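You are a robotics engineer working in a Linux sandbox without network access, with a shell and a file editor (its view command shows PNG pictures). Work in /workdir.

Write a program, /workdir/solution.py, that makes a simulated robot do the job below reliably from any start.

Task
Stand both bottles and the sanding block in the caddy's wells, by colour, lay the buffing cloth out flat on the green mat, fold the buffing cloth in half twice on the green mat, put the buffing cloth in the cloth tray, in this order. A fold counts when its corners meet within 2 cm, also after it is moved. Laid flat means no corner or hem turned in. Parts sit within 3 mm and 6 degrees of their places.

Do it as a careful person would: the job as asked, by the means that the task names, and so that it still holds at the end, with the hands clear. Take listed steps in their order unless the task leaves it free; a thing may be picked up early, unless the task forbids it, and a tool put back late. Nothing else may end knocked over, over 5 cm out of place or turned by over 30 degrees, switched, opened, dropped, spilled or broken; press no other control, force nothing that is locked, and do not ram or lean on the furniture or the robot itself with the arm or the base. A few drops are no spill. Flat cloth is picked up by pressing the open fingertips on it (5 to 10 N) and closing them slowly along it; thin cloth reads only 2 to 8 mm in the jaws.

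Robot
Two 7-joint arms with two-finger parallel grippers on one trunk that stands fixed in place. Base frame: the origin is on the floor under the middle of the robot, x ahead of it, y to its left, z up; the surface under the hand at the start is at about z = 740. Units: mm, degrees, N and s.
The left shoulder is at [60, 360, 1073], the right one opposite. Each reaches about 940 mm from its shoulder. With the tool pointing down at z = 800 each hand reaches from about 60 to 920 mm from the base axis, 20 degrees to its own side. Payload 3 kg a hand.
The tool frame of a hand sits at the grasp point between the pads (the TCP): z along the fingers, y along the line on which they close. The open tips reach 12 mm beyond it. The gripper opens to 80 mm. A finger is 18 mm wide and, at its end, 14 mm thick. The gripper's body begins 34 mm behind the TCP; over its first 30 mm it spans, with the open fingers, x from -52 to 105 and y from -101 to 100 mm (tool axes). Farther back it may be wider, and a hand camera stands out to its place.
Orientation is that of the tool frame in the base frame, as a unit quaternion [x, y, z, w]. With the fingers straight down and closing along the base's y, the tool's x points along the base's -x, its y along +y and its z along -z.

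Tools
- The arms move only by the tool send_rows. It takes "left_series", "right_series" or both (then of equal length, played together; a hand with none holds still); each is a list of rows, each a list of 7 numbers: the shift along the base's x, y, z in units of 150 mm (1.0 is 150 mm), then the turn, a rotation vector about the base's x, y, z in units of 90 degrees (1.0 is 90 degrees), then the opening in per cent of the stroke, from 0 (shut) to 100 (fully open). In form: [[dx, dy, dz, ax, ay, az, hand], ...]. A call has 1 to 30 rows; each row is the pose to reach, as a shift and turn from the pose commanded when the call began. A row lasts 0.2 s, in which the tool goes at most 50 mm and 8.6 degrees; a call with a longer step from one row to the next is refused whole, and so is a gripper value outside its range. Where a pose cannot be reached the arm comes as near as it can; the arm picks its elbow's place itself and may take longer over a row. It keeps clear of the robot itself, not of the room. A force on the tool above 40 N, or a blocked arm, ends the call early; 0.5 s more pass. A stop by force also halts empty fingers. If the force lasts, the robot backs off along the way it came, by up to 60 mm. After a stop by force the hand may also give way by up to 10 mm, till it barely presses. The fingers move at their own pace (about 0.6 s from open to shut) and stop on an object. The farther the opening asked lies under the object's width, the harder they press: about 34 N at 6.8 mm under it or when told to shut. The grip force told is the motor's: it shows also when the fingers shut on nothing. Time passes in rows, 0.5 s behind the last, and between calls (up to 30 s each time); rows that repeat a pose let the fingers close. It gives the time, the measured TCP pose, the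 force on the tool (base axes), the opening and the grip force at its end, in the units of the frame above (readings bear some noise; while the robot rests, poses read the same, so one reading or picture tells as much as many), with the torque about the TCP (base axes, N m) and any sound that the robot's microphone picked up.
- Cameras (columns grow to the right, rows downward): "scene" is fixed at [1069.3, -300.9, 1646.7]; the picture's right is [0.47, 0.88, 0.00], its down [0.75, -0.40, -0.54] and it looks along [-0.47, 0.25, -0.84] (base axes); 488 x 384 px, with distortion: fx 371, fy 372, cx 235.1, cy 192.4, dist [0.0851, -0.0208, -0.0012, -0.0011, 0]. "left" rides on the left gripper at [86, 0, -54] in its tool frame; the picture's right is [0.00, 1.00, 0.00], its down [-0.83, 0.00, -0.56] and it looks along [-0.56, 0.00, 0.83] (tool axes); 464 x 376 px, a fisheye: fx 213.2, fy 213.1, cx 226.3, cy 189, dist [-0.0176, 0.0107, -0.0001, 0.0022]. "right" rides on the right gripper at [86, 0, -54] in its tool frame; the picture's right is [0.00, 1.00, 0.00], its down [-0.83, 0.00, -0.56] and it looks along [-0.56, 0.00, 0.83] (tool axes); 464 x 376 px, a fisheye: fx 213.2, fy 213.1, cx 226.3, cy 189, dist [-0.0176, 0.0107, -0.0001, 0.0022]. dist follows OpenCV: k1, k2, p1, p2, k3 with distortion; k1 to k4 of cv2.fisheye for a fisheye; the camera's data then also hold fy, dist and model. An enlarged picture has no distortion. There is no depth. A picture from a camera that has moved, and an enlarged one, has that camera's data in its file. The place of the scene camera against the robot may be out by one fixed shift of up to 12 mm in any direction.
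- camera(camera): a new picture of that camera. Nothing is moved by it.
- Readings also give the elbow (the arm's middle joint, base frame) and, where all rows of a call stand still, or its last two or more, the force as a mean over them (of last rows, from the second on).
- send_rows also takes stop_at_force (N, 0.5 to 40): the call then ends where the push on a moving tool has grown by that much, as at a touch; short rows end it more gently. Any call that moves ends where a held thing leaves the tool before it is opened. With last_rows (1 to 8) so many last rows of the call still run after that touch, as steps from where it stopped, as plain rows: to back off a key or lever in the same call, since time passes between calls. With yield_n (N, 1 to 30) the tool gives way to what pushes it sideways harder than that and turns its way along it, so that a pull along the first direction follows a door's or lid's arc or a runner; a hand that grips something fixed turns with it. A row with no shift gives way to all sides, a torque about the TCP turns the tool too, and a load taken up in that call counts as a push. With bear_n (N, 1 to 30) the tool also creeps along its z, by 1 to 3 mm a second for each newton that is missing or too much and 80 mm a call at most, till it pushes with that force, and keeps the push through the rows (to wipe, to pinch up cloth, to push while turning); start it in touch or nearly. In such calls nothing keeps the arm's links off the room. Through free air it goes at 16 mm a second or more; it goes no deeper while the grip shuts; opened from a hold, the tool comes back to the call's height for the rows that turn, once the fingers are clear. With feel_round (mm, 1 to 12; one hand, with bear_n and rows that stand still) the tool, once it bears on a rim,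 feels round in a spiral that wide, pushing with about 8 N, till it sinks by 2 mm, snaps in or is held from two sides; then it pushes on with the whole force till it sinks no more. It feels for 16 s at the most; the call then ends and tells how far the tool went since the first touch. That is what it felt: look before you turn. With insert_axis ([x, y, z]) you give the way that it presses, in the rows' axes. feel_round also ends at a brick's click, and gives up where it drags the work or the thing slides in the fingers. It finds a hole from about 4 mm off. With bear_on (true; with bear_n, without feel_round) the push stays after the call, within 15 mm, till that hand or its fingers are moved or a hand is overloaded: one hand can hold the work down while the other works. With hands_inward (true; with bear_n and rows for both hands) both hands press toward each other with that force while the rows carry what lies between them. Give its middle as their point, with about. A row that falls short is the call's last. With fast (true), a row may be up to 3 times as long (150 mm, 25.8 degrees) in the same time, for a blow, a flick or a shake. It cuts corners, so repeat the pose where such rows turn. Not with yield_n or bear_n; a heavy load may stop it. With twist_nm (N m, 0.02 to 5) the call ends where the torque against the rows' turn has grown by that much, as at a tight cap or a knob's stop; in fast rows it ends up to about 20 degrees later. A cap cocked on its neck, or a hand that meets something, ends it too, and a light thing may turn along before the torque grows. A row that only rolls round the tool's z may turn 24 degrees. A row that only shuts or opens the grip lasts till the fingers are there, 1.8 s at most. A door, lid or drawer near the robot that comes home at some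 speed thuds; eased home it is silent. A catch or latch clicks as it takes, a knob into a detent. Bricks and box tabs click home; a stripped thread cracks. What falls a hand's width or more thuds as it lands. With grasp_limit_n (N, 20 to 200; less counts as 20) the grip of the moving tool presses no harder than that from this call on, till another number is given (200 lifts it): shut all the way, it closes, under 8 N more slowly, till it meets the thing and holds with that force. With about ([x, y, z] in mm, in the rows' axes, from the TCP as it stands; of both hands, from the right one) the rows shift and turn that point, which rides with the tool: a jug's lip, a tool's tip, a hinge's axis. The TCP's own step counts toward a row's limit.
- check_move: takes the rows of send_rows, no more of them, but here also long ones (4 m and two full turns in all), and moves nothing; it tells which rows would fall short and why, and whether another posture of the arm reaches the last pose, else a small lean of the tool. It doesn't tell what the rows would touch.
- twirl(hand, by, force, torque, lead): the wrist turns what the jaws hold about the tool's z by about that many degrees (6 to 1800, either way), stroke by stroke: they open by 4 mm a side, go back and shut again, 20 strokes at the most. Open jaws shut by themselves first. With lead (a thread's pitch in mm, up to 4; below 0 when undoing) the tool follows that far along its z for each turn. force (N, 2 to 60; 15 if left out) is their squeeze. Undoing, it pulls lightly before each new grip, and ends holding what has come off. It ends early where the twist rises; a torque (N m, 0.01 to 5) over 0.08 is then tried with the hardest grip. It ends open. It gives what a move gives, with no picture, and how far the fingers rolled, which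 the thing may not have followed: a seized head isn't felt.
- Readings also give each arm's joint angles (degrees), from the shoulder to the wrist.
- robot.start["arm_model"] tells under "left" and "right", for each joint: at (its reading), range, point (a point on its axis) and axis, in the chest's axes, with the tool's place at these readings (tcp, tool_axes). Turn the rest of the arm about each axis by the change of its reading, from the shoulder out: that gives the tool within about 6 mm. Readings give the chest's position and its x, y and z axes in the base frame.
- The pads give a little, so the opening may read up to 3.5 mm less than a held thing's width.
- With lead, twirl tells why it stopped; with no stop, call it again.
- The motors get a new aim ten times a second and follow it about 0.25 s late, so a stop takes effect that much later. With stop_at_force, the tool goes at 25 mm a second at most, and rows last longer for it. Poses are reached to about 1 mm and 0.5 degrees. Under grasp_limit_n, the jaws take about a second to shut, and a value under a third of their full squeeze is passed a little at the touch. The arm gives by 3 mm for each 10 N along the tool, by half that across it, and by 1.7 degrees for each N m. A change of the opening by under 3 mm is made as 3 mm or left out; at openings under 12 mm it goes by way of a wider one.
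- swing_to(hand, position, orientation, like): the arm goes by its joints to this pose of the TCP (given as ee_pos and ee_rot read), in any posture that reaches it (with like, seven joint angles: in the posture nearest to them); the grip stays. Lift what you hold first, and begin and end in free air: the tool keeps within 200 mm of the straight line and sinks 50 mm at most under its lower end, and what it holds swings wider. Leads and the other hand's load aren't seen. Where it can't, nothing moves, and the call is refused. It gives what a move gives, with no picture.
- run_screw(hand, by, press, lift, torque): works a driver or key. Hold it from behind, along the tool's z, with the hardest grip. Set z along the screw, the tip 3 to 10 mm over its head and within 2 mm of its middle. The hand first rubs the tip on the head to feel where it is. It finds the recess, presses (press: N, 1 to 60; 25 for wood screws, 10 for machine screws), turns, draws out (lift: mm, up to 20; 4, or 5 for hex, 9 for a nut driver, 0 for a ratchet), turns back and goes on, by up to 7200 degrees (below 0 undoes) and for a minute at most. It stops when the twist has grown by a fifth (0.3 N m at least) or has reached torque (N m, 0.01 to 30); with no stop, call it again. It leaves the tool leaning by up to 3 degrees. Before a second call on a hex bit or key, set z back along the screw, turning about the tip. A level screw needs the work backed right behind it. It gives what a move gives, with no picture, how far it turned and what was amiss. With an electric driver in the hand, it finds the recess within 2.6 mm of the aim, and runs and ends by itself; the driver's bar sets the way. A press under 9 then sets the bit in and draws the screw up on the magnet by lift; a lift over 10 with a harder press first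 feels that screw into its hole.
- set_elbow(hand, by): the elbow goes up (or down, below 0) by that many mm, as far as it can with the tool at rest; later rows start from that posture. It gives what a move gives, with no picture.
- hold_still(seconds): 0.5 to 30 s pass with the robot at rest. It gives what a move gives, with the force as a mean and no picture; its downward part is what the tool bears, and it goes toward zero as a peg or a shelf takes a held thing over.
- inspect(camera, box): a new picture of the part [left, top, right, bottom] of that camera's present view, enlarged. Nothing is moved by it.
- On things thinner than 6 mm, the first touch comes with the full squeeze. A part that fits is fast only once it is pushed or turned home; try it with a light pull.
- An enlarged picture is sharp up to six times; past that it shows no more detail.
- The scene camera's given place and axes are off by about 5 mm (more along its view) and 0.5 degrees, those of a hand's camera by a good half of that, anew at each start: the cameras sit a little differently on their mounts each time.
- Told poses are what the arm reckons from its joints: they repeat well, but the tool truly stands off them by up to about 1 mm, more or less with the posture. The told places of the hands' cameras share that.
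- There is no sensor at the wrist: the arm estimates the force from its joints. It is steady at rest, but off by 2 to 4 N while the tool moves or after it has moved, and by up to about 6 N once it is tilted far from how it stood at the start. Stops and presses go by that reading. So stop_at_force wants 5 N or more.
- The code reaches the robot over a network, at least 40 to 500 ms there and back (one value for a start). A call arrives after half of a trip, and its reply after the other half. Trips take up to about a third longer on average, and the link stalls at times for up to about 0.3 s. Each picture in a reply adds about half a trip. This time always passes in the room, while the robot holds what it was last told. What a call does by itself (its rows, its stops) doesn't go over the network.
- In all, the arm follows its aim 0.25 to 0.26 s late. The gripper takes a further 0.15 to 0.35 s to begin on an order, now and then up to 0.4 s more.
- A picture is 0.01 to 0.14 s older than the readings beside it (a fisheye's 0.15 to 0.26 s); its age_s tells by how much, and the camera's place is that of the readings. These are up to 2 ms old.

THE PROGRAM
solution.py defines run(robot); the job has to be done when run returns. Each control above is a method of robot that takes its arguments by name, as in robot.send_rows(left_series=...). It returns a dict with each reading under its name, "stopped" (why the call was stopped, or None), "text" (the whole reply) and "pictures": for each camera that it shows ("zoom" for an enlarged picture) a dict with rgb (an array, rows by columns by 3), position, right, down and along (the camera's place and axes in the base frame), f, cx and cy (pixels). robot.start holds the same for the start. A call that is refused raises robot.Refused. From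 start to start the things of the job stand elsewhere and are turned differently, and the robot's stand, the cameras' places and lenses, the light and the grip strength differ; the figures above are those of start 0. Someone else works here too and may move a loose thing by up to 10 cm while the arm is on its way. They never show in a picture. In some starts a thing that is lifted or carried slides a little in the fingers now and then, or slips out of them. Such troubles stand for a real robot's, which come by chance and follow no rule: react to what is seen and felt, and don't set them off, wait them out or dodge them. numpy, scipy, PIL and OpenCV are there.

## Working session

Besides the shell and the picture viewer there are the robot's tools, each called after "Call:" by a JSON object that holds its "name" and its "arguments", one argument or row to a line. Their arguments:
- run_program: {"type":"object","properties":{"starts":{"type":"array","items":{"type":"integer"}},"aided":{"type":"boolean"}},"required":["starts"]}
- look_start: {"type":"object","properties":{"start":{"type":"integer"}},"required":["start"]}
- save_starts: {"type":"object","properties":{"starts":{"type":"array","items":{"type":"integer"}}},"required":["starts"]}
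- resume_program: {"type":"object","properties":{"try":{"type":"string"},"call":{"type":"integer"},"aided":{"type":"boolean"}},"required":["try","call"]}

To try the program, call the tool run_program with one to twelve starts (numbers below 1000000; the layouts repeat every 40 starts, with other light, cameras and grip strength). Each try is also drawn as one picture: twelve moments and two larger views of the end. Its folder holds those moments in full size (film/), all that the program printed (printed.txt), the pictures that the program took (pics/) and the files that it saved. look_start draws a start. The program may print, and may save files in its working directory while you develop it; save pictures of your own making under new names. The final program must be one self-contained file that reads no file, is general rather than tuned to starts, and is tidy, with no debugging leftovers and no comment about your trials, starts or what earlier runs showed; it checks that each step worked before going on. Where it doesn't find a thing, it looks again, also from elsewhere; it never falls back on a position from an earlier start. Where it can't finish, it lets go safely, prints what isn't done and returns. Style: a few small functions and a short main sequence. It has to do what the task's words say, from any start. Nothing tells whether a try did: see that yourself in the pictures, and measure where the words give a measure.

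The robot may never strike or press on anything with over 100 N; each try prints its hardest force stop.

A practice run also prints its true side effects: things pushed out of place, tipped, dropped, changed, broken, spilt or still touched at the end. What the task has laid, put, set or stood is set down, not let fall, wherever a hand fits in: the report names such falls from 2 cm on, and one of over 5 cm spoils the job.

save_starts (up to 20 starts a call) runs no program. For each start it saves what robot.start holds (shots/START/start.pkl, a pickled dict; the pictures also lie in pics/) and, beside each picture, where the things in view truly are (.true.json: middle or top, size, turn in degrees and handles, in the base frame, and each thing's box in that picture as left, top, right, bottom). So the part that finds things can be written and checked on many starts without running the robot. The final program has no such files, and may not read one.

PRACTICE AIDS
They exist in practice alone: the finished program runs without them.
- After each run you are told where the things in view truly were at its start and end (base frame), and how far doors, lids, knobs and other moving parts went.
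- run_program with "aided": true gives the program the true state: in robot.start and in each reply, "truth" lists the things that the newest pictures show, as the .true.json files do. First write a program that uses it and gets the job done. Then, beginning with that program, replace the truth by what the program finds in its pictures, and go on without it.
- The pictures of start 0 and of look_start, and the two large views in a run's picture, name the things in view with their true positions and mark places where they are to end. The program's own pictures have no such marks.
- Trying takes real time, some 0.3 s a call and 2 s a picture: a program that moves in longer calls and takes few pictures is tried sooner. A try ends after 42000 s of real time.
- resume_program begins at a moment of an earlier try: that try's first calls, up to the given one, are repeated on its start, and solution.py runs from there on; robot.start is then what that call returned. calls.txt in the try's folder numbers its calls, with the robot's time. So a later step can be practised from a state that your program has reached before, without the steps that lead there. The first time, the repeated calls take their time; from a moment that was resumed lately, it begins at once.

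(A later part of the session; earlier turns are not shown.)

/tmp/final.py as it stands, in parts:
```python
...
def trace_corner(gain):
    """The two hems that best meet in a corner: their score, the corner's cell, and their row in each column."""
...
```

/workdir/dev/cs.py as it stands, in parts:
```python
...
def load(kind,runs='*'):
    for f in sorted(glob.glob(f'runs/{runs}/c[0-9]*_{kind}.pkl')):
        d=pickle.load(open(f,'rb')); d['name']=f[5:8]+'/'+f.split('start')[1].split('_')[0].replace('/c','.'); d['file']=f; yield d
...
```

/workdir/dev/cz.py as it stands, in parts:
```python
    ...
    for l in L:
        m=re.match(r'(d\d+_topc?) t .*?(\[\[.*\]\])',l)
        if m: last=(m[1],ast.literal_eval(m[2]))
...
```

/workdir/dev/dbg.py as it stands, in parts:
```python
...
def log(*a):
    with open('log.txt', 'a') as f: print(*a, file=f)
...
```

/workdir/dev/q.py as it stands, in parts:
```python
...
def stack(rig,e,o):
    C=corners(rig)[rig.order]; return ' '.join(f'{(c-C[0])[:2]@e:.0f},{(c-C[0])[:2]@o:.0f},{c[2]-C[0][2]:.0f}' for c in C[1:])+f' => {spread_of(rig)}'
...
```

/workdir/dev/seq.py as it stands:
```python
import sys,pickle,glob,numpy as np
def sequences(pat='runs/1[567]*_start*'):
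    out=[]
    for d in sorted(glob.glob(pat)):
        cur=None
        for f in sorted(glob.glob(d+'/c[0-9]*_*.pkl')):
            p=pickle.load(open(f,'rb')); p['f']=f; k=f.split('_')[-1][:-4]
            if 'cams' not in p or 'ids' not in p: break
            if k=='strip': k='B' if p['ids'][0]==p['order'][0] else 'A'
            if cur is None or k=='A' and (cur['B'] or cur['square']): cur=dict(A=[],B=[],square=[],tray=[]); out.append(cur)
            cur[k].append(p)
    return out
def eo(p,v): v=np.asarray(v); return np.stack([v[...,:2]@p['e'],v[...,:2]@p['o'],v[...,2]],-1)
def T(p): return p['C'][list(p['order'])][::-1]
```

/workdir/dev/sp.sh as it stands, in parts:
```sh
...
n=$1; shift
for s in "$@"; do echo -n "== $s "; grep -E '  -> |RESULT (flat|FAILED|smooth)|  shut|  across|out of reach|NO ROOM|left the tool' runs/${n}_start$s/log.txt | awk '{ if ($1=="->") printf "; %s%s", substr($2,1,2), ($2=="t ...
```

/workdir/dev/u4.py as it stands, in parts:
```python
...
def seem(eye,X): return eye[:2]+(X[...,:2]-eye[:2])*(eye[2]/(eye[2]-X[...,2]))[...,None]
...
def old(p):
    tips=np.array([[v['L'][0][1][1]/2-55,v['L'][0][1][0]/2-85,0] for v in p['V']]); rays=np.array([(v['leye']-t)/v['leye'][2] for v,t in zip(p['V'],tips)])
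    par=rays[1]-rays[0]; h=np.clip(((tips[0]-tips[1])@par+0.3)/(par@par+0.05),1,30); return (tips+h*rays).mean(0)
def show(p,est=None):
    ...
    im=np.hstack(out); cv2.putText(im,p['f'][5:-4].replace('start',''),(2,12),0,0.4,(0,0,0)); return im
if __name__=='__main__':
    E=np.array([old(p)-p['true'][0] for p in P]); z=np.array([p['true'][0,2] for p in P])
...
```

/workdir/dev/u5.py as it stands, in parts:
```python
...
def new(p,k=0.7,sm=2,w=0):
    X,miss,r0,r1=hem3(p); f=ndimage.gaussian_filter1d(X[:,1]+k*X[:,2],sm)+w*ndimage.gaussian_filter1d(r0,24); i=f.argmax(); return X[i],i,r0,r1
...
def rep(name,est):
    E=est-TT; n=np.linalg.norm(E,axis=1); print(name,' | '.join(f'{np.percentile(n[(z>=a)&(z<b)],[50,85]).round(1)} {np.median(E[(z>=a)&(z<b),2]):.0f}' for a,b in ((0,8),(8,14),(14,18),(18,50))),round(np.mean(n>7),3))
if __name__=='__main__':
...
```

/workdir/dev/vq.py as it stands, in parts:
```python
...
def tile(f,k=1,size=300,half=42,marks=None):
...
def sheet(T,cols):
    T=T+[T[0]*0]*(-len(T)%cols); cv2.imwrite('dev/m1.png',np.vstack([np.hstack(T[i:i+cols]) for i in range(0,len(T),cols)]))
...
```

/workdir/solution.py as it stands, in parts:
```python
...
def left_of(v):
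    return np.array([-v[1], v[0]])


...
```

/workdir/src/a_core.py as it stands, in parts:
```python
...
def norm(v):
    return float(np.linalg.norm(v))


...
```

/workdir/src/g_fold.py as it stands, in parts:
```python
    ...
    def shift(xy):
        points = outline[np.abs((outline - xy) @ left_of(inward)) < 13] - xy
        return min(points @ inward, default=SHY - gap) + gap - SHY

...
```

```bash
cd /workdir; python3 dev/u5.py
```

```text
old [3.2 9.8] 2 | [2.5 6.4] 1 | [3.9 9.1] -1 | [12.7 16.9] -8 0.293
0 2 0 [ 3.9 13.3] 4 | [3.6 7.6] 3 | [3.4 9.2] 2 | [4.1 9.7] 0 0.218
0.3 2 0 [ 4.2 13.3] 4 | [3.7 7.7] 3 | [3.5 7.3] 2 | [3.1 7. ] 0 0.214
0.7 2 0 [ 4.7 13.8] 4 | [3.8 9.8] 3 | [3.5 7.2] 2 | [2.8 6.6] 1 0.244
0 2 2 [ 4.  13.4] 4 | [3.5 7.6] 2 | [3.5 6.1] 2 | [4.3 9.2] 0 0.208
0.3 2 2 [ 4.2 13.4] 4 | [3.7 8. ] 3 | [3.5 5.8] 2 | [3.4 7.4] 0 0.212
0.7 2 2 [ 4.5 13.4] 4 | [3.8 8.3] 3 | [3.5 5.8] 2 | [3.  6.6] 1 0.21
0.3 2 5 [ 4.3 13. ] 4 | [3.6 7.3] 2 | [3.7 6. ] 2 | [3.8 8. ] 0 0.21
0.7 2 5 [ 4.4 13.1] 4 | [3.8 8.4] 2 | [3.7 5.6] 2 | [3.4 7.2] 0 0.214
0 12 0 [ 4.1 11.9] 4 | [3.6 7.2] 2 | [3.7 5.1] 2 | [3.8 7.2] 0 0.182
0 2 20 [ 4.2 12.7] 3 | [3.8 7.9] 2 | [3.7 5.8] 1 | [5.2 9.8] -1 0.228
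```

```bash
cd /workdir; cat > dev/u6.py <<'E'
from u5 import *
est=lambda p:new(p,0.4,8,0)[0]-[0,0,2]
rep('x',np.array([est(p) for p in G]))
R=[p for p in G if int(p['f'][5:8])>=153]
bad=[p for p in R if 7<norm(est(p)-p['true'][0])]; print(len(bad),len(R))
seen=set(); B=[]
for p in bad[::-1]:
    k=p['f'].split('/')[1]
    if k not in seen: seen.add(k); B.append(p)
print([(p['f'][5:-4].replace('start',''),(est(p)-p['true'][0]).round().astype(int).tolist()) for p in B[:20]])
sheet([show(p,est(p)) for p in B[:20]],4)
E
python3 dev/u6.py
```

```text
x [ 3.3 11.2] 2 | [2.7 7.5] 1 | [2.4 6.1] -0 | [3.2 8. ] -2 0.186
80 414
[('172_8/c074_square', [-12, -3, 14]), ('172_2/c032_strip', [13, 22, 30]), ('172_17/c048_strip', [10, 11, 2]), ('172_15/c019_strip', [-8, 7, 7]), ('172_11/c023_strip', [17, -11, 12]), ('172_10/c064_square', [2, 1, 7]), ('171_0/c005_strip', [0, 3, 8]), ('170_9/c056_tray', [-8, 2, -6]), ('170_44/c050_tray', [17, 24, 2]), ('170_41/c027_strip', [2, -5, -5]), ('170_40/c036_tray', [-15, 14, 22]), ('170_19/c030_strip', [8, 8, 6]), ('170_11/c027_strip', [0, 12, 12]), ('170_10/c043_tray', [7, -2, -4]), ('169_0/c017_tray', [-14, 19, 22]), ('168_0/c008_square', [-13, 22, 24]), ('163_5/c032_strip', [21, 18, 8]), ('163_4/c018_strip', [23, -18, 5]), ('163_17/c020_strip', [-15, 0, 30]), ('163_14/c036_tray', [4, 2, 6])]
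```

View /workdir/dev/m1.png

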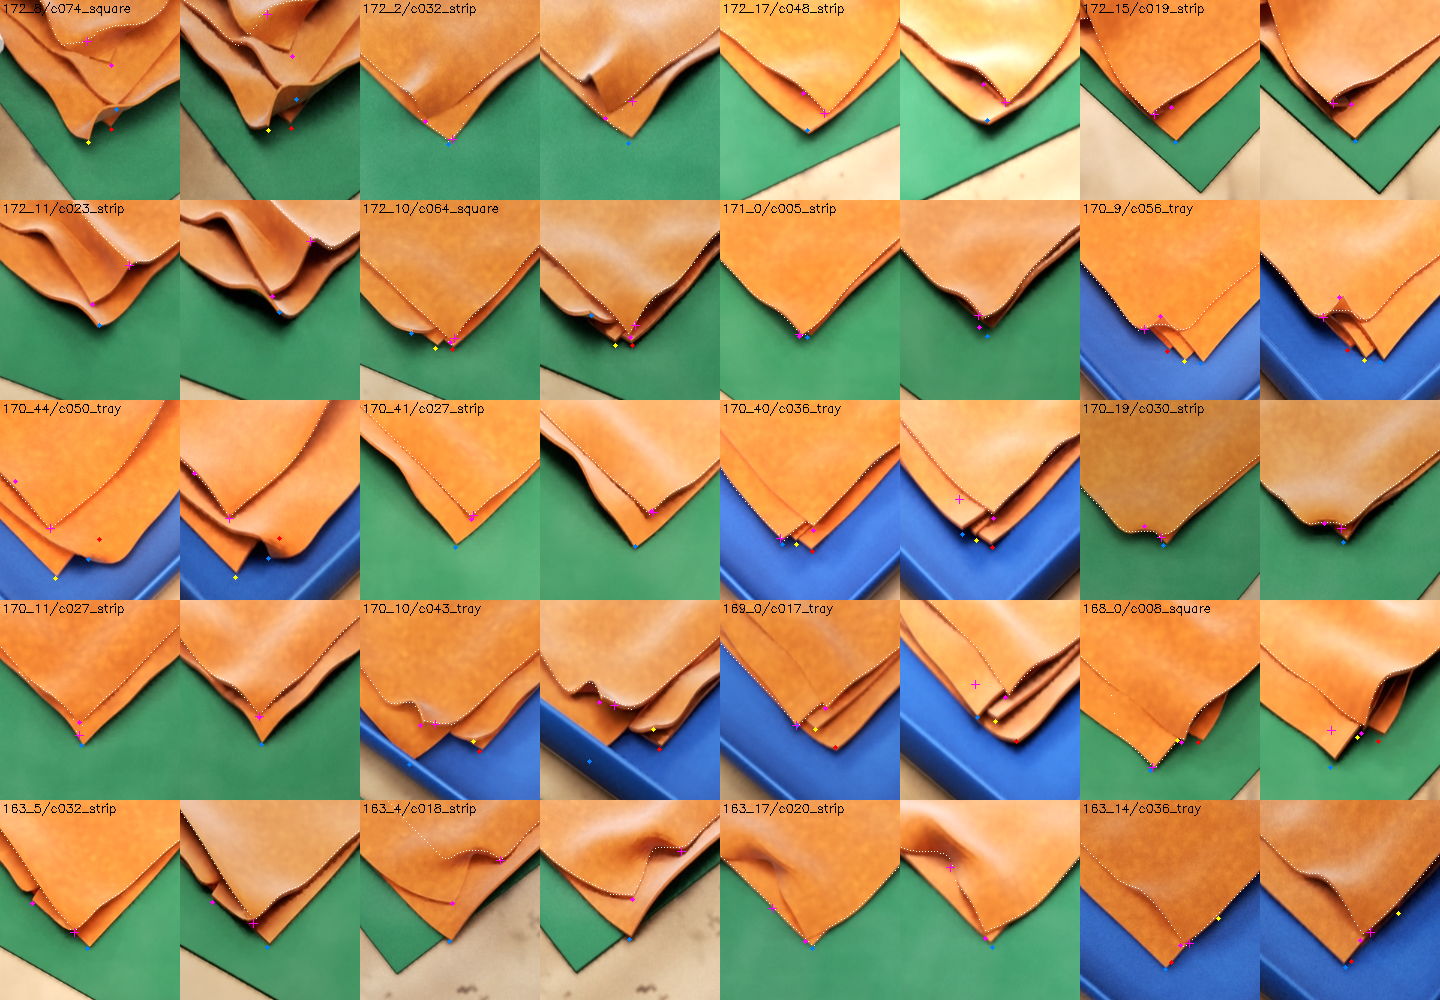

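```bash
cd /workdir; cat > dev/u7.py <<'E'
from u4 import *
ACROSS, OUT = np.arange(-55, 55, 0.5), np.arange(-85, 30, 0.5)[:, None]
def hems_of(rgb,scale):
    red, green, blue = cv2.split(rgb.astype(np.float32))
    light = np.log(0.6 * red + 0.4 * green + 12)
    light -= cv2.GaussianBlur(light, (0, 0), PAR['bs']) *PAR['bg']
    down, aside = (ndimage.gaussian_filter(light, 0.8, order) for order in ((1, 0), (0, 1)))
    cloth = ndimage.maximum_filter1d((red > PAR['rg'] * green) & (red > 1.5 * blue), 7, axis=0)
    return np.clip(np.hypot(1.4 * down, aside) / scale - 0.3, 0, 1) * (cloth & (down < 0.3 * np.abs(aside)))
def first_hem(hems,weight=1):
    passed = ndimage.shift(np.cumsum(np.clip(2 * hems - 0.6, 0, 1), axis=0), (5, 0), order=0)
    s,_,rows=trace_corner(weight*hems * (1-PAR['pw'] + PAR['pw'] * np.exp(-passed / 1.5))); return s,ndimage.gaussian_filter1d(OUT[rows,0],2)
def top_of(p):
    hi,lo=p['V']; s1,r1=first_hem(hems_of(lo['rgb'],PAR['s1']))
    s0,r0=first_hem(hems_of(hi['rgb'],PAR['s0'])*(OUT>r1-3),np.interp(OUT-r1,(4,PAR['band']),(1,0)))
    H=np.arange(0,35,0.5)[:,None]; e0,e1=hi['leye'],lo['leye']; X=np.stack([ACROSS+(e0[0]-ACROSS)*H/e0[2],r0+(e0[1]-r0)*H/e0[2],H+0*ACROSS],-1)
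    s=seem(e1,X); miss=np.abs(s[...,1]-np.interp(s[...,0],ACROSS,r1)); X=X[miss.argmin(0),np.arange(220)]
    i=ndimage.gaussian_filter1d(X[:,1]+PAR['k']*X[:,2],PAR['sm']).argmax()
    hi['top'],lo['top']=r0,r1; p['sure']=(s0,s1); p['top']=X[i]-[0,0,2]; return p['top']
G=[p for p in P if norm(old(p)-p['true'][0])<30 and int(p['f'][5:8])>=153]; z=np.array([p['true'][0,2] for p in G]); TT=np.array([p['true'][0] for p in G])
def rep(name,est):
    E=est-TT; n=np.linalg.norm(E,axis=1); print(name,' | '.join(f'{np.percentile(n[(z>=a)&(z<b)],[50,85]).round(1)} {np.median(E[(z>=a)&(z<b),2]):.0f}' for a,b in ((0,8),(8,14),(14,18),(18,50))),round(np.mean(n>7),3),round(np.mean(n>12),3),flush=True)
BASE=dict(bs=4,bg=0.5,rg=1.22,pw=0.4,s1=0.04,s0=0.025,band=22,k=0.2,sm=8); PAR=dict(BASE)
def trial(ch):
    PAR.update(BASE); PAR.update(ch); rep(str(ch),np.array([top_of(p) for p in G]))
if __name__=='__main__':
    from multiprocessing import Pool
    Pool(2).map(trial,eval(sys.argv[1]),1)
E
time python3 dev/u7.py "[{},dict(s0=0.018),dict(bg=0.9,bs=2.5,s1=0.025,s0=0.016),dict(s1=0.03),dict(k=-0.2),dict(band=16),dict(pw=0.25),dict(rg=1.05),dict(sm=4),dict(bg=1,bs=2,s1=0.015,s0=0.011)]"
```

```text
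{} [2.6 6.7] 0 | [3.1 5.5] -0 | [ 2.7 10.2] -1 | [ 4.3 11.7] -2 0.164 0.094
{'s0': 0.018} [2.7 6.9] 0 | [3.4 6. ] -0 | [ 2.8 10.3] -1 | [ 4.7 12.3] -3 0.174 0.101
{'bg': 0.9, 'bs': 2.5, 's1': 0.025, 's0': 0.016} [2.6 7. ] 0 | [3.1 5.4] -1 | [ 2.9 11.2] -2 | [ 3.6 12. ] -2 0.176 0.104
{'s1': 0.03} [2.6 7. ] 0 | [3.1 5.2] -0 | [2.7 9.8] -1 | [ 4.  11.7] -2 0.167 0.104
{'k': -0.2} [2.4 6.7] 0 | [3.  5.1] -0 | [3.  7.6] -2 | [ 7.1 12.4] -4 0.191 0.104
{'band': 16} [2.6 6.7] 0 | [3.5 5.6] -1 | [ 2.9 10.3] -2 | [ 5.2 21.2] -3 0.176 0.104
{'pw': 0.25} [2.6 7.8] 0 | [3.3 5.3] -1 | [ 2.9 10.4] -2 | [ 4.2 11.9] -2 0.169 0.099
{'rg': 1.05} [2.6 6.7] 0 | [3.1 5.5] -0 | [ 2.7 10.2] -1 | [ 4.3 11.7] -2 0.164 0.094
{'sm': 4} [2.4 6.6] 0 | [2.8 5. ] -0 | [ 2.5 10.3] -1 | [ 3.5 11.7] -2 0.164 0.101
{'bg': 1, 'bs': 2, 's1': 0.015, 's0': 0.011} [2.6 7.7] 0 | [3.1 5.5] -0 | [ 3.2 10.9] -2 | [ 7.2 21.5] -4 0.215 0.133
real	1m10.375s
user	2m12.436s
sys	0m4.886s
```

```bash
cd /workdir; cat > dev/u8.py <<'E'
from u7 import *
PAR.update(band=28,sm=5)
for p in P:
    top_of(p)
    for v in p['V']:
        red,green,blue=cv2.split(cv2.GaussianBlur(v['rgb'].astype(np.float32),(0,0),0.8))
        bare=(red<np.maximum(green,blue))&(OUT>v['top']-3)
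        v['rim']=OUT[bare.argmax(0),0]; v['rim'][~bare.any(0)]=np.nan
pickle.dump(Q,open('dev/Q2.pkl','wb'))
E
python3 dev/u8.py; cat > dev/u9.py <<'E'
import sys;sys.path.insert(0,'dev');sys.path.insert(0,'.')
from seq import *; from vq import sheet
from solution import *
Q=pickle.load(open('dev/Q2.pkl','rb')); ACROSS=np.arange(-55,55,0.5)
def local(p,X): X=np.asarray(X); return np.stack([(X[...,:2]-p['c'])@left_of(p['inward']),-(X[...,:2]-p['c'])@p['inward'],X[...,2]-p['floor']],-1)
def world(p,X): return np.concatenate([p['c']+X[...,:1]*left_of(p['inward'])-X[...,1:2]*p['inward'],X[...,2:]+p['floor']],-1)
def seem(eye,X): return eye[:2]+(X[...,:2]-eye[:2])*(eye[2]/(eye[2]-X[...,2]))[...,None]
BASE=dict(N=6000,sig=2.0,n=5,step=4,reach=24,bias=0.5,nest=16,s0=7,slope=1.0); PAR=dict(BASE)
rng=np.random.default_rng(0)
def blur(G,s): return G+rng.normal(size=G.shape)*np.reshape(s,(-1,1))*rng.choice([0.8,0.8,0.8,1.8],(*G.shape[:2],1))
def see(G,p,shear):
    L=local(p,G); L=L+shear[:,None]*(p['top']-L[:,:1]); n=len(shear)
    h=np.sort(rng.random((len(G),n-1))*(p['top'][2]+3),1)[:,::-1]; h[:,-1]=1+rng.exponential(1,len(G)); L[:,1:,2]=h; cost=0
    for v in p['V']:
        k=np.flatnonzero(np.isfinite(v['rim'])&(abs(ACROSS-L[...,0].mean())<PAR['reach']))[::PAR['step']]
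        if not len(k): continue
        S=seem(v['leye'],L[:,1:]); pred=np.maximum((S[...,1:]-PAR['slope']*abs(ACROSS[k]-S[...,:1])).max(1),v['top'][k])+PAR['bias']
        cost=cost+np.log1p(((pred-v['rim'][k])/PAR['sig'])**2).mean(1)
    w=np.exp(-PAR['n']*(cost-np.min(cost)))*np.ones(len(G)); p['fit']=np.min(cost)
    return world(p,L[rng.choice(len(G),len(G),p=w/w.sum())])
def spread(G): return np.linalg.norm(G[...,None,:]-G[...,None,:,:],axis=-1).max((-1,-2))
def pair(ps):
    G=blur(np.tile([*ps[0]['c'],742.],(PAR['N'],2,1)),[0,5])
    for p in ps: G=see(blur(G,[0,1.5]),p,np.array([1,0.])); p['G']=G
    return G
SH=np.array([1,0.65,0.25,0])
def run_seq(s):
    A,B=pair(s['A']),pair(s['B']); p=s['square'][0]; e=np.r_[p['e'],0]
    off=A[:,0]-A[:,1]; off-=2*(off@e)[:,None]*e
    G=np.stack([B[:,1],B[:,1]+0.8*off+PAR['nest']*e,B[:,0]+2*e,B[:,1]],1); G=blur(G,[0,PAR['s0'],2,1])
    for kind in ('square','tray'):
        for i,q in enumerate(s[kind]):
            if kind=='tray' and i==0:
                X=eo(p,G-T(p)[3])+np.array([[-10,-4,0],[-3,-4,0],[0,0,0],[0,0,0]]); G=T(q)[3]+np.concatenate([X[...,:1]*q['e']+X[...,1:2]*q['o'],X[...,2:]],-1)+rng.normal(0,4,3)
                G=blur(G,[0,4,2,0])+rng.normal(0,5,(len(G),1,3))
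            G=see(blur(G,[0,3,2,1.2]),q,SH); q['G']=G; p=q
F=[s for s in Q if s['A'] and s['B'] and s['square'] and int(s['A'][0]['f'][5:8])>=156]
def trial(ch):
    PAR.update(BASE); PAR.update(ch)
    for s in F: run_seq(s)
    R=[p for s in F for k in ('square','tray') for p in s[k] if spread(T(p))<45]; E=np.array([np.linalg.norm((p['G'].mean(0)-T(p))[:,:2],axis=1) for p in R])
    S=[p for s in F for k in 'AB' for p in s[k]]; E2=np.array([norm((p['G'].mean(0)[1]-p['C'][p['ids'][0]])[:2]) for p in S])
    d=np.array([np.median(spread(p['G']))-spread(T(p)) for p in R])
    print(ch,'err',np.percentile(E,[50,85],axis=0).round(1).tolist(),'strip',np.percentile(E2,[50,85]).round(1),'d',np.percentile(d,[3,15,50,85,97]).round(1),flush=True)
if __name__=='__main__':
    from multiprocessing import Pool
    Pool(2).map(trial,eval(sys.argv[1]),1)
E
time python3 dev/u9.py "[{},dict(n=0),dict(n=2.5),dict(n=10),dict(bias=-1),dict(bias=2),dict(reach=16),dict(reach=32),dict(sig=3.5,n=8),dict(slope=0.9)]"
```

```text
{} err [[2.2, 5.8, 4.2, 2.0], [6.3, 12.8, 8.6, 4.7]] strip [1.7 3.6] d [-11.3  -5.5  -0.1   2.5   8. ]
{'n': 0} err [[2.2, 9.0, 5.5, 4.8], [6.3, 20.4, 11.0, 10.3]] strip [3.5 7.3] d [-10.   -3.7   3.1   9.9  14.4]
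{'n': 10} err [[2.2, 5.7, 4.7, 2.1], [6.3, 13.7, 10.5, 5.3]] strip [1.8 3.9] d [-11.6  -5.7  -0.5   1.9   5.2]
{'n': 2.5} err [[2.2, 6.2, 4.4, 2.2], [6.3, 15.0, 8.6, 5.3]] strip [1.8 3.4] d [-11.2  -5.9  -0.1   3.    5.9]
{'bias': -1} err [[2.2, 5.6, 4.8, 2.5], [6.3, 13.5, 9.3, 5.9]] strip [2.3 4.9] d [-10.8  -4.8   0.4   3.1   6.7]
{'bias': 2} err [[2.2, 5.8, 4.1, 2.9], [6.3, 12.9, 7.7, 5.1]] strip [2.7 4.3] d [-12.2  -5.   -0.4   2.9   8. ]
{'reach': 16} err [[2.2, 5.7, 3.8, 1.8], [6.3, 15.4, 7.9, 3.9]] strip [1.6 3.4] d [-11.9  -7.8  -1.    2.2   6.4]
{'reach': 32} err [[2.2, 5.5, 3.9, 2.1], [6.3, 13.2, 8.1, 4.8]] strip [2.  4.1] d [-11.2  -5.5  -0.5   2.2   6.7]
{'sig': 3.5, 'n': 8} err [[2.2, 5.7, 4.1, 2.2], [6.3, 14.8, 7.7, 5.2]] strip [1.8 3.7] d [-11.6  -5.5  -0.3   2.7  10.1]
{'slope': 0.9} err [[2.2, 6.2, 4.4, 2.5], [6.3, 14.7, 8.5, 4.9]] strip [2.2 3.7] d [-12.   -6.1  -0.4   2.5  10.3]
real	0m16.981s
user	0m29.084s
sys	0m3.388s
```

```bash
cd /workdir; cat > dev/v1.py <<'E'
from u9 import *
trial(eval(sys.argv[1]))
R=[p for s in F for k in ('square','tray') for p in s[k]]
for p in R: p['b']=np.median(spread(p['G'])); p['t']=spread(T(p)); p['ok']=np.mean(spread(p['G'])<20)
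for a,b in ((0.95,1.1),(0.85,0.95),(0.7,0.85),(0.5,0.7),(0.2,0.5),(0,0.2)): print(a,sorted(round(p['t']) for p in R if a<=p['ok']<b)[:30])
def show(p):
    out=[]
    for v in p['V']:
        im=v['rgb'][:,:,::-1].copy()
        for r in (v['top'],v['rim']):
            k=np.flatnonzero(np.isfinite(r))[::3]; im[(2*r[k]+170).astype(int),k]=255
        cols=((255,0,255),(255,128,0),(0,255,255),(0,0,255))
        for q,col in zip(seem(v['leye'],p['true']),cols): cv2.circle(im,(int(2*q[0]+110),int(2*q[1]+170)),2,col,-1)
        for q,col in zip(seem(v['leye'],local(p,p['G'].mean(0))),cols): cv2.drawMarker(im,(int(2*q[0]+110),int(2*q[1]+170)),col,0,9)
        out.append(im[50:230,20:200])
    im=np.hstack(out); cv2.putText(im,p['f'][5:-4].replace('start','')+' %.0f~%.0f fit %.1f'%(p['t'],p['b'],p['fit']),(2,12),0,0.4,(0,0,0)); return im
B=[p for p in R if p['t']-p['b']>4 and p['b']<24]; print(len(B))
sheet([show(p) for p in B[-20:]],4)
E
python3 dev/v1.py "dict(reach=28,bias=0.8)"
```

```text
{'reach': 28, 'bias': 0.8} err [[2.2, 6.1, 4.3, 2.1], [6.3, 12.0, 7.8, 4.1]] strip [1.9 3.9] d [-11.4  -5.8  -0.1   2.2   5.8]
0.95 [9, 9, 15, 17, 18, 21, 27, 32]
0.85 [9, 11, 11, 12, 12, 12, 13, 13, 14, 14, 15, 15, 15, 16, 18, 21, 25, 26, 27]
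0.7 [9, 11, 11, 14, 14, 15, 16, 16, 17, 17, 19, 20, 21, 23, 23, 31, 33, 36]
0.5 [7, 10, 16, 17, 18, 19, 21, 21, 21, 24, 25, 26, 28, 30]
0.2 [15, 18, 19, 19, 20, 20, 21, 22, 24, 25, 25, 164, 171]
0 [19, 20, 21, 22, 23, 23, 23, 23, 23, 23, 23, 24, 25, 26, 26, 27, 27, 28, 28, 28, 28, 30, 30, 30, 30, 31, 31, 31, 31, 31]
22
```

View /workdir/dev/m1.png

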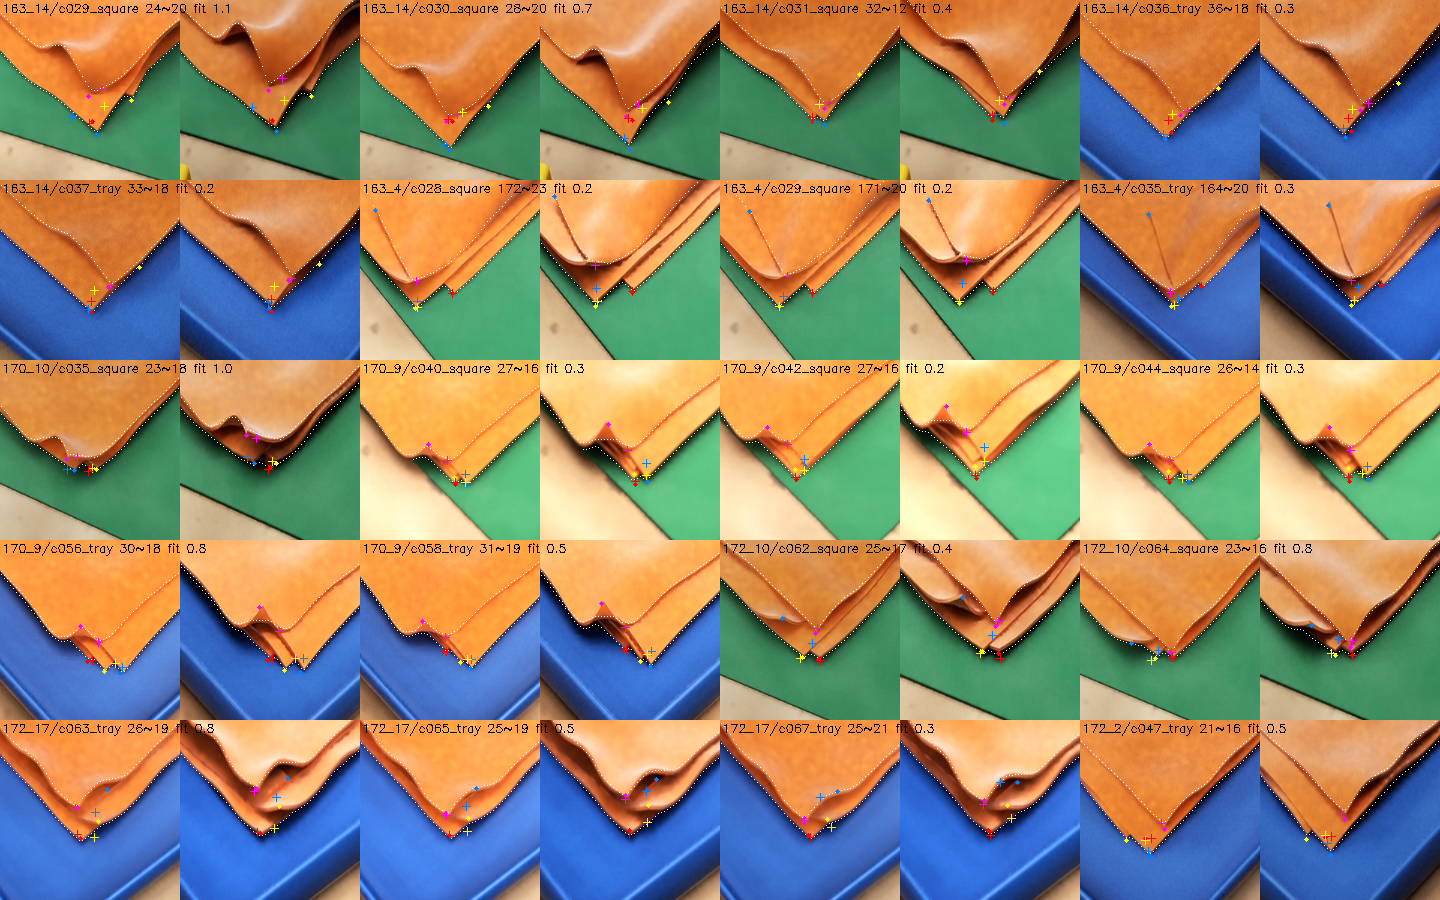

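```bash
cd /workdir; cat > dev/v2.py <<'E'
from u9 import *
trial(dict(reach=28,bias=0.8))
def blunt(p):
    v=p['V'][1]; r=v['top']; i=np.clip(ndimage.gaussian_filter1d(r,16).argmax(),40,179); return (r[i-36]+r[i+36])/2+18-r[i], np.ptp(r[i-40:i+41]+abs(np.arange(-40,41))/2), (p['V'][0]['top']-r)[i-40:i+41].max()/0.53
for s in F:
    o=s['A'][0]['f'][5:].split('/')[0].replace('start','').ljust(7)
    for k in 'AB': p=s[k][-1]; o+=' %s%d %2.0f %2.0f %2.0f e%2.0f|'%(k,len(s[k]),*blunt(p),norm(p['top']-p['true'][0]))
    for k in ('square','tray'):
        if s[k]: p=s[k][-1]; o+=' t%3.0f~%2.0f %.2f b%2.0f %2.0f h%2.0f e%2.0f s%.2f f%.1f|'%(spread(T(p)),np.median(spread(p['G'])),np.mean(spread(p['G'])<20),*blunt(p),norm(p['top']-p['true'][0]),p['sure'][1],p['fit'])
    print(o)
E
python3 dev/v2.py
```

```text
{'reach': 28, 'bias': 0.8} err [[2.2, 6.1, 4.3, 2.1], [6.3, 12.0, 7.8, 4.1]] strip [1.9 3.9] d [-11.4  -5.8  -0.1   2.2   5.8]
156_1   A2 -1  8  7 e 2| B2  8 12 19 e 3| t 28~23 0.05 b 6  6 h23 e 1 s0.88 f1.3| t 28~32 0.00 b 8 10 h15 e 4 s0.90 f1.9|
156_10  A2 -0  3  8 e 2| B2  2  5 10 e 2| t 17~14 0.98 b-2  4 h 9 e 1 s0.96 f0.6| t 22~25 0.00 b-0  2 h10 e 4 s0.96 f0.6|
156_14  A4  0  2  6 e 4| B1  0  7  8 e 4| t 23~22 0.00 b 7 10 h21 e 4 s0.86 f0.9| t 31~31 0.00 b 7  9 h21 e 1 s0.87 f0.5|
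156_4   A2 -3  9 18 e 3| B3 -3  9 10 e 3| t 31~25 0.04 b-4  6 h12 e14 s0.84 f2.0| t 71~55 0.00 b 5 16 h25 e26 s0.78 f1.6|
156_7   A3 -1  3  8 e 2| B2  1  2  8 e 3| t 12~14 0.85 b 1  3 h10 e 1 s0.95 f0.3| t 67~66 0.00 b-0 14 h 7 e 3 s0.82 f0.5|
156_9   A2 10 14  7 e13| B2  1  1 16 e10| t 23~24 0.00 b 1  9 h29 e 1 s0.88 f1.1| t 40~37 0.00 b 4  9 h26 e 2 s0.88 f0.6|
163_0   A2  5  8  6 e 4| B2  4  6 11 e 3| t 38~44 0.00 b 5  9 h13 e 2 s0.90 f1.1| t 33~34 0.00 b11 16 h21 e 2 s0.88 f2.1|
163_1   A2 -0  2  5 e 2| B2  1  2  7 e 2| t 14~16 0.75 b 1  3 h11 e 1 s0.95 f0.2| t 31~30 0.00 b 2  2 h10 e 2 s0.94 f0.4|
163_12  A2  2  5 16 e10| B2 -0  8 11 e 5| t 34~34 0.00 b12 13 h22 e 2 s0.85 f1.9| t 36~34 0.00 b 5  5 h13 e 1 s0.92 f1.2|
163_14  A2  7  9 14 e 2| B2  8 10  8 e 2| t 32~12 0.99 b-2  8 h11 e 4 s0.94 f0.4| t 33~18 0.83 b-1  6 h13 e 2 s0.94 f0.2|
163_15  A2  0  5  7 e 2| B2 15 16 20 e 2| t 31~30 0.00 b 5 10 h22 e 2 s0.89 f0.5| t 37~38 0.00 b 7 10 h22 e 4 s0.87 f0.6|
163_16  A2 -0  2  6 e 1| B1 -0  3  8 e 3| t 18~18 0.68 b 1  2 h 9 e 3 s0.96 f0.6| t 15~16 0.93 b 2  2 h13 e 2 s0.95 f0.6|
163_17  A1  6  9  8 e 4| B2  4  8 13 e10| t 27~28 0.00 b 8 16 h30 e 2 s0.80 f2.2| t 21~20 0.40 b 3  5 h19 e 2 s0.91 f1.2|
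163_2   A2 -4 13 13 e 1| B1 -1  5 12 e 2| t 14~15 0.92 b 2  4 h19 e 3 s0.94 f0.3| t 19~20 0.24 b 4  6 h23 e 2 s0.92 f0.5|
163_4   A3  7 10  5 e 1| B2 -1  4  8 e 2| t171~20 0.44 b 5  7 h18 e162 s0.80 f0.2| t164~20 0.46 b 7  8 h14 e161 s0.75 f0.3|
163_5   A2  0  9 11 e28| B1  0  2  7 e 1| t 35~26 0.00 b 2  5 h26 e 2 s0.91 f0.2| t 38~34 0.00 b 1  8 h30 e 2 s0.86 f0.3|
170_10  A2  3  6 11 e 3| B3  9 10 15 e 4| t 23~18 0.76 b 7 10 h22 e 6 s0.86 f1.0| t 36~33 0.00 b 6  8 h22 e 7 s0.85 f1.3|
170_11  A2  0  5 11 e 3| B1  2  3 10 e 4| t 27~24 0.00 b10 13 h16 e 6 s0.88 f0.3| t 33~31 0.00 b 7  9 h21 e 2 s0.90 f0.5|
170_18  A2  3  4  9 e 2| B2  0  1  7 e 2| t  9~10 0.97 b 1  1 h13 e 4 s0.96 f0.1| t  9~11 0.95 b 1  1 h13 e 4 s0.96 f0.1|
170_19  A2  1  4  8 e 2| B3 12 12 11 e12| t 21~19 0.64 b 7  8 h18 e 3 s0.88 f0.9| t 17~19 0.70 b 7  8 h17 e 2 s0.89 f0.5|
170_3   A2 11 12 14 e 4| B2  1  1 10 e 4| t 13~13 0.93 b 1  3 h13 e 2 s0.95 f0.1| t  7~18 0.61 b 0  1 h12 e 3 s0.96 f0.1|
170_40  A2 -2  7  8 e 2| B2  1  1  7 e 2| t 12~15 0.88 b 4  6 h14 e 2 s0.93 f0.2| t 16~17 0.80 b 2  3 h12 e 3 s0.95 f0.4|
170_41  A2  2  3  8 e 4| B2  1  3  8 e 3| t 11~12 0.85 b 2  3 h 8 e 2 s0.95 f0.1| t 21~18 0.72 b 1  1 h 8 e 1 s0.96 f1.0|
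170_44  A2  9 10  9 e 2| B2 -2  8 10 e 2| t 55~29 0.00 b 1  6 h13 e28 s0.90 f0.2| t 47~32 0.00 b-0  3 h13 e30 s0.90 f0.9|
170_7   A2  1  1  7 e 4| B2 -0  3  8 e 1| t 12~13 0.94 b 3  3 h12 e 1 s0.94 f0.2| t 11~13 0.88 b 2  3 h 8 e 5 s0.95 f0.2|
170_9   A2  6 14 12 e 4| B2 -1  2 11 e 8| t 26~14 0.93 b14 19 h15 e13 s0.81 f0.3| t 31~19 0.79 b15 20 h13 e13 s0.80 f0.5|
171_0   A2 -2  9 10 e 2| B2  2  6 17 e 6| t 15~17 0.90 b-0  4 h21 e 3 s0.94 f0.3|
172_10  A2 -1  6  8 e 2| B2  1  1  7 e 2| t 50~47 0.00 b 2  5 h12 e 2 s0.93 f0.5|
172_10  A4  3  6  8 e 4| B2  1  2 10 e 3| t 23~16 0.85 b-2  4 h13 e 7 s0.95 f0.8|
172_11  A4  3  4 12 e 1| B2  4  5 11 e 2| t 15~20 0.48 b-0  2 h 9 e 2 s0.96 f0.4| t 10~19 0.58 b 1  1 h14 e 3 s0.97 f0.1|
172_13  A2  1  6  9 e 2| B2 -1  6  8 e 1| t  9~11 0.92 b-1  3 h10 e 1 s0.96 f0.3| t  9~13 0.82 b-1  3 h 8 e 1 s0.96 f0.4|
172_15  A2  5  9 12 e12| B2  0  2  7 e 3| t 23~25 0.00 b14 16 h30 e 3 s0.84 f0.3|
172_17  A2  1  2 13 e15| B2 12 12 19 e 4| t 21~20 0.57 b 0 10 h23 e 2 s0.92 f0.5| t 24~27 0.22 b 2 10 h19 e 1 s0.91 f0.4|
172_2   A2  2  4 12 e 3| B1 -4 12 21 e17| t 19~18 0.77 b-1  4 h13 e 2 s0.95 f0.5| t 21~16 0.99 b-1  2 h14 e 3 s0.95 f0.5|
172_44  A2 -0  2  3 e 2| B2  5  5  7 e 2| t 11~17 0.78 b 1  1 h 9 e 2 s0.96 f0.5| t 16~18 0.73 b 2  3 h11 e 2 s0.95 f0.2|
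172_8   A3 -6 14 14 e 7| B2 -4  9 19 e 6| t 40~43 0.00 b 0  3 h28 e18 s0.61 f1.2|
172_9   A2  3  3  9 e 3| B2  3  9 16 e 1| t 28~30 0.00 b13 18 h21 e 4 s0.87 f0.4| t 42~40 0.00 b12 19 h23 e 3 s0.85 f1.1|
```

```bash
cd /workdir; cat > dev/v3.py <<'E'
import sys;sys.path.insert(0,'dev')
from seq import *
import re
Q=pickle.load(open('dev/Q2.pkl','rb'))
for s in Q:
    if not(s['A'] and s['B'] and s['square']) or int(s['A'][0]['f'][5:8])<156: continue
    f=s['A'][0]['f']; d=f.rsplit('/',1)[0]; n=int(f.rsplit('/c',1)[1][:3]); O=list(s['A'][0]['order'])[::-1]
    L=[l for l in open(d+'/log.txt') if re.match(r'd\d+_top',l) and int(l[1:l.index('_')])<n]
    if not L: continue
    C=np.array(eval(re.search(r'\[\[.*\]\]',L[-1]).group(0)))[O]
    z=lambda X:' '.join('%2.0f'%v for v in X[:,2]-743)
    print(d[5:].replace('start','').ljust(7),'flat',z(C),'| strip',z(T(s['B'][-1])),'| sq',z(T(s['square'][0])),'| end',z(T((s['square']+s['tray'])[-1])-(2 if s['tray'] else 0)))
E
python3 dev/v3.py
```

```text
156_1   flat  0  0  0  0 | strip  0  0 13  7 | sq 34 12 10  4 | end 14 20  4  2
156_10  flat  0 10  0  6 | strip 12  2  5  2 | sq  4  5  5  0 | end  7  6  3  0
156_14  flat 12  0  3 10 | strip  0  0  7  0 | sq 32 10  5  0 | end 16  7  5  0
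156_4   flat  0 10  4  0 | strip  0 15  4  3 | sq 15  0  1  1 | end 16  0  3  3
156_7   flat  0  0  1  0 | strip  1  0  2  0 | sq  8  8  2  0 | end  0  7  1  0
156_9   flat  9  0  0  6 | strip  0  0  5  0 | sq 23 14  3  0 | end 21 14  6  0
163_0   flat 12  0 13  5 | strip  0  1  9  5 | sq 15  5  1  0 | end 18 25  1  1
163_1   flat  0  0  0 11 | strip  0  1  4  0 | sq  6  2  2  0 | end  7  4  1  0
163_12  flat  5  9  8  0 | strip  0  4  6  2 | sq 23  0  3  0 | end 11  0  3  0
163_14  flat  0  1  0  0 | strip 10 10  5  0 | sq  5  2  2  0 | end  5  2  2  0
163_15  flat  7  3 11 12 | strip  0  3 14  0 | sq 20  0 11  0 | end 18  0 13  0
163_16  flat  0  1  0 15 | strip  2  1  2  0 | sq  8  6  1  0 | end  8  8  1  0
163_17  flat  1  0  0 11 | strip  4  0  2  0 | sq 22  3  2  0 | end 12  5  2  0
163_2   flat  8  2  8  3 | strip  2  4  5  0 | sq 13  7  2  0 | end 15 10  5  0
163_4   flat  8  0  6  0 | strip  0  2  2  0 | sq 14 13  3  0 | end 26  7  0  0
163_5   flat  9 13  2 13 | strip  0  0  3  0 | sq 21 16  4  0 | end 25 16  1  0
170_10  flat 12 14  6  0 | strip  0 10  9  0 | sq 31  9 10  0 | end 19  2 10  1
170_11  flat  6  0  0 10 | strip  0  8  4  0 | sq 20 10  3  0 | end 17 10  4  0
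170_18  flat  1  1  0  0 | strip  2  7  2  0 | sq  7  2  2  0 | end  9  4  1  0
170_19  flat  2  0  0  5 | strip  0  0  2  2 | sq 22 19  2  2 | end 14 14  2  1
170_3   flat  0 17  0  0 | strip  4 12  4  2 | sq  7  0  2  0 | end  6  2  0  0
170_40  flat  0  0  0  0 | strip  0  2  5  3 | sq 10 10  4  4 | end 10  8  3  3
170_41  flat  0  0  1 13 | strip  1  2  3  0 | sq  8  7  2  0 | end  4  0  1  0
170_44  flat  7 13  1 14 | strip  2  8  0  0 | sq  6  7  0  0 | end  5  0  0  0
170_7   flat  9  0  7 18 | strip  0  1  5  0 | sq  9  5  5  0 | end  8  5  4  0
170_9   flat  4 16  0  0 | strip 12 10  1  0 | sq 21  8  2  0 | end 15  1  0  0
172_10  flat  0  0  0  0 | strip  4  4  2  1 | sq 12 11  3  3 | end  4  7  0  3
172_10  flat  0  0  0  0 | strip 10  1  4  6 | sq  5 18  4  5 | end  4 15  2  3
172_11  flat  0  8  1  0 | strip  2  8  9  6 | sq  9  3  6  5 | end  7  2  5  3
172_13  flat  0  8  0  0 | strip  4  5  1  0 | sq  6  2  0  0 | end  4  2  1  0
172_15  flat  0  6  0  0 | strip  0  2  1  0 | sq 21 17  0  1 | end 21 15  0  0
172_17  flat  5  0  7  8 | strip  7  8 13  5 | sq 12  9 11  4 | end 15  7 11  4
172_2   flat  0  0  0 14 | strip  5  8  2  0 | sq  8  0  2  0 | end  8  0  0  0
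172_44  flat  2  9 10  8 | strip  0 -2  5  0 | sq  6  4  5  0 | end  7  5  4  0
172_8   flat  7  0 10  0 | strip  8  1  7  0 | sq  7  9 10  0 | end  7  9 10  0
172_9   flat 12  5 11 12 | strip  0 10 13  0 | sq 24  6  6  0 | end 21  0  0  0
```

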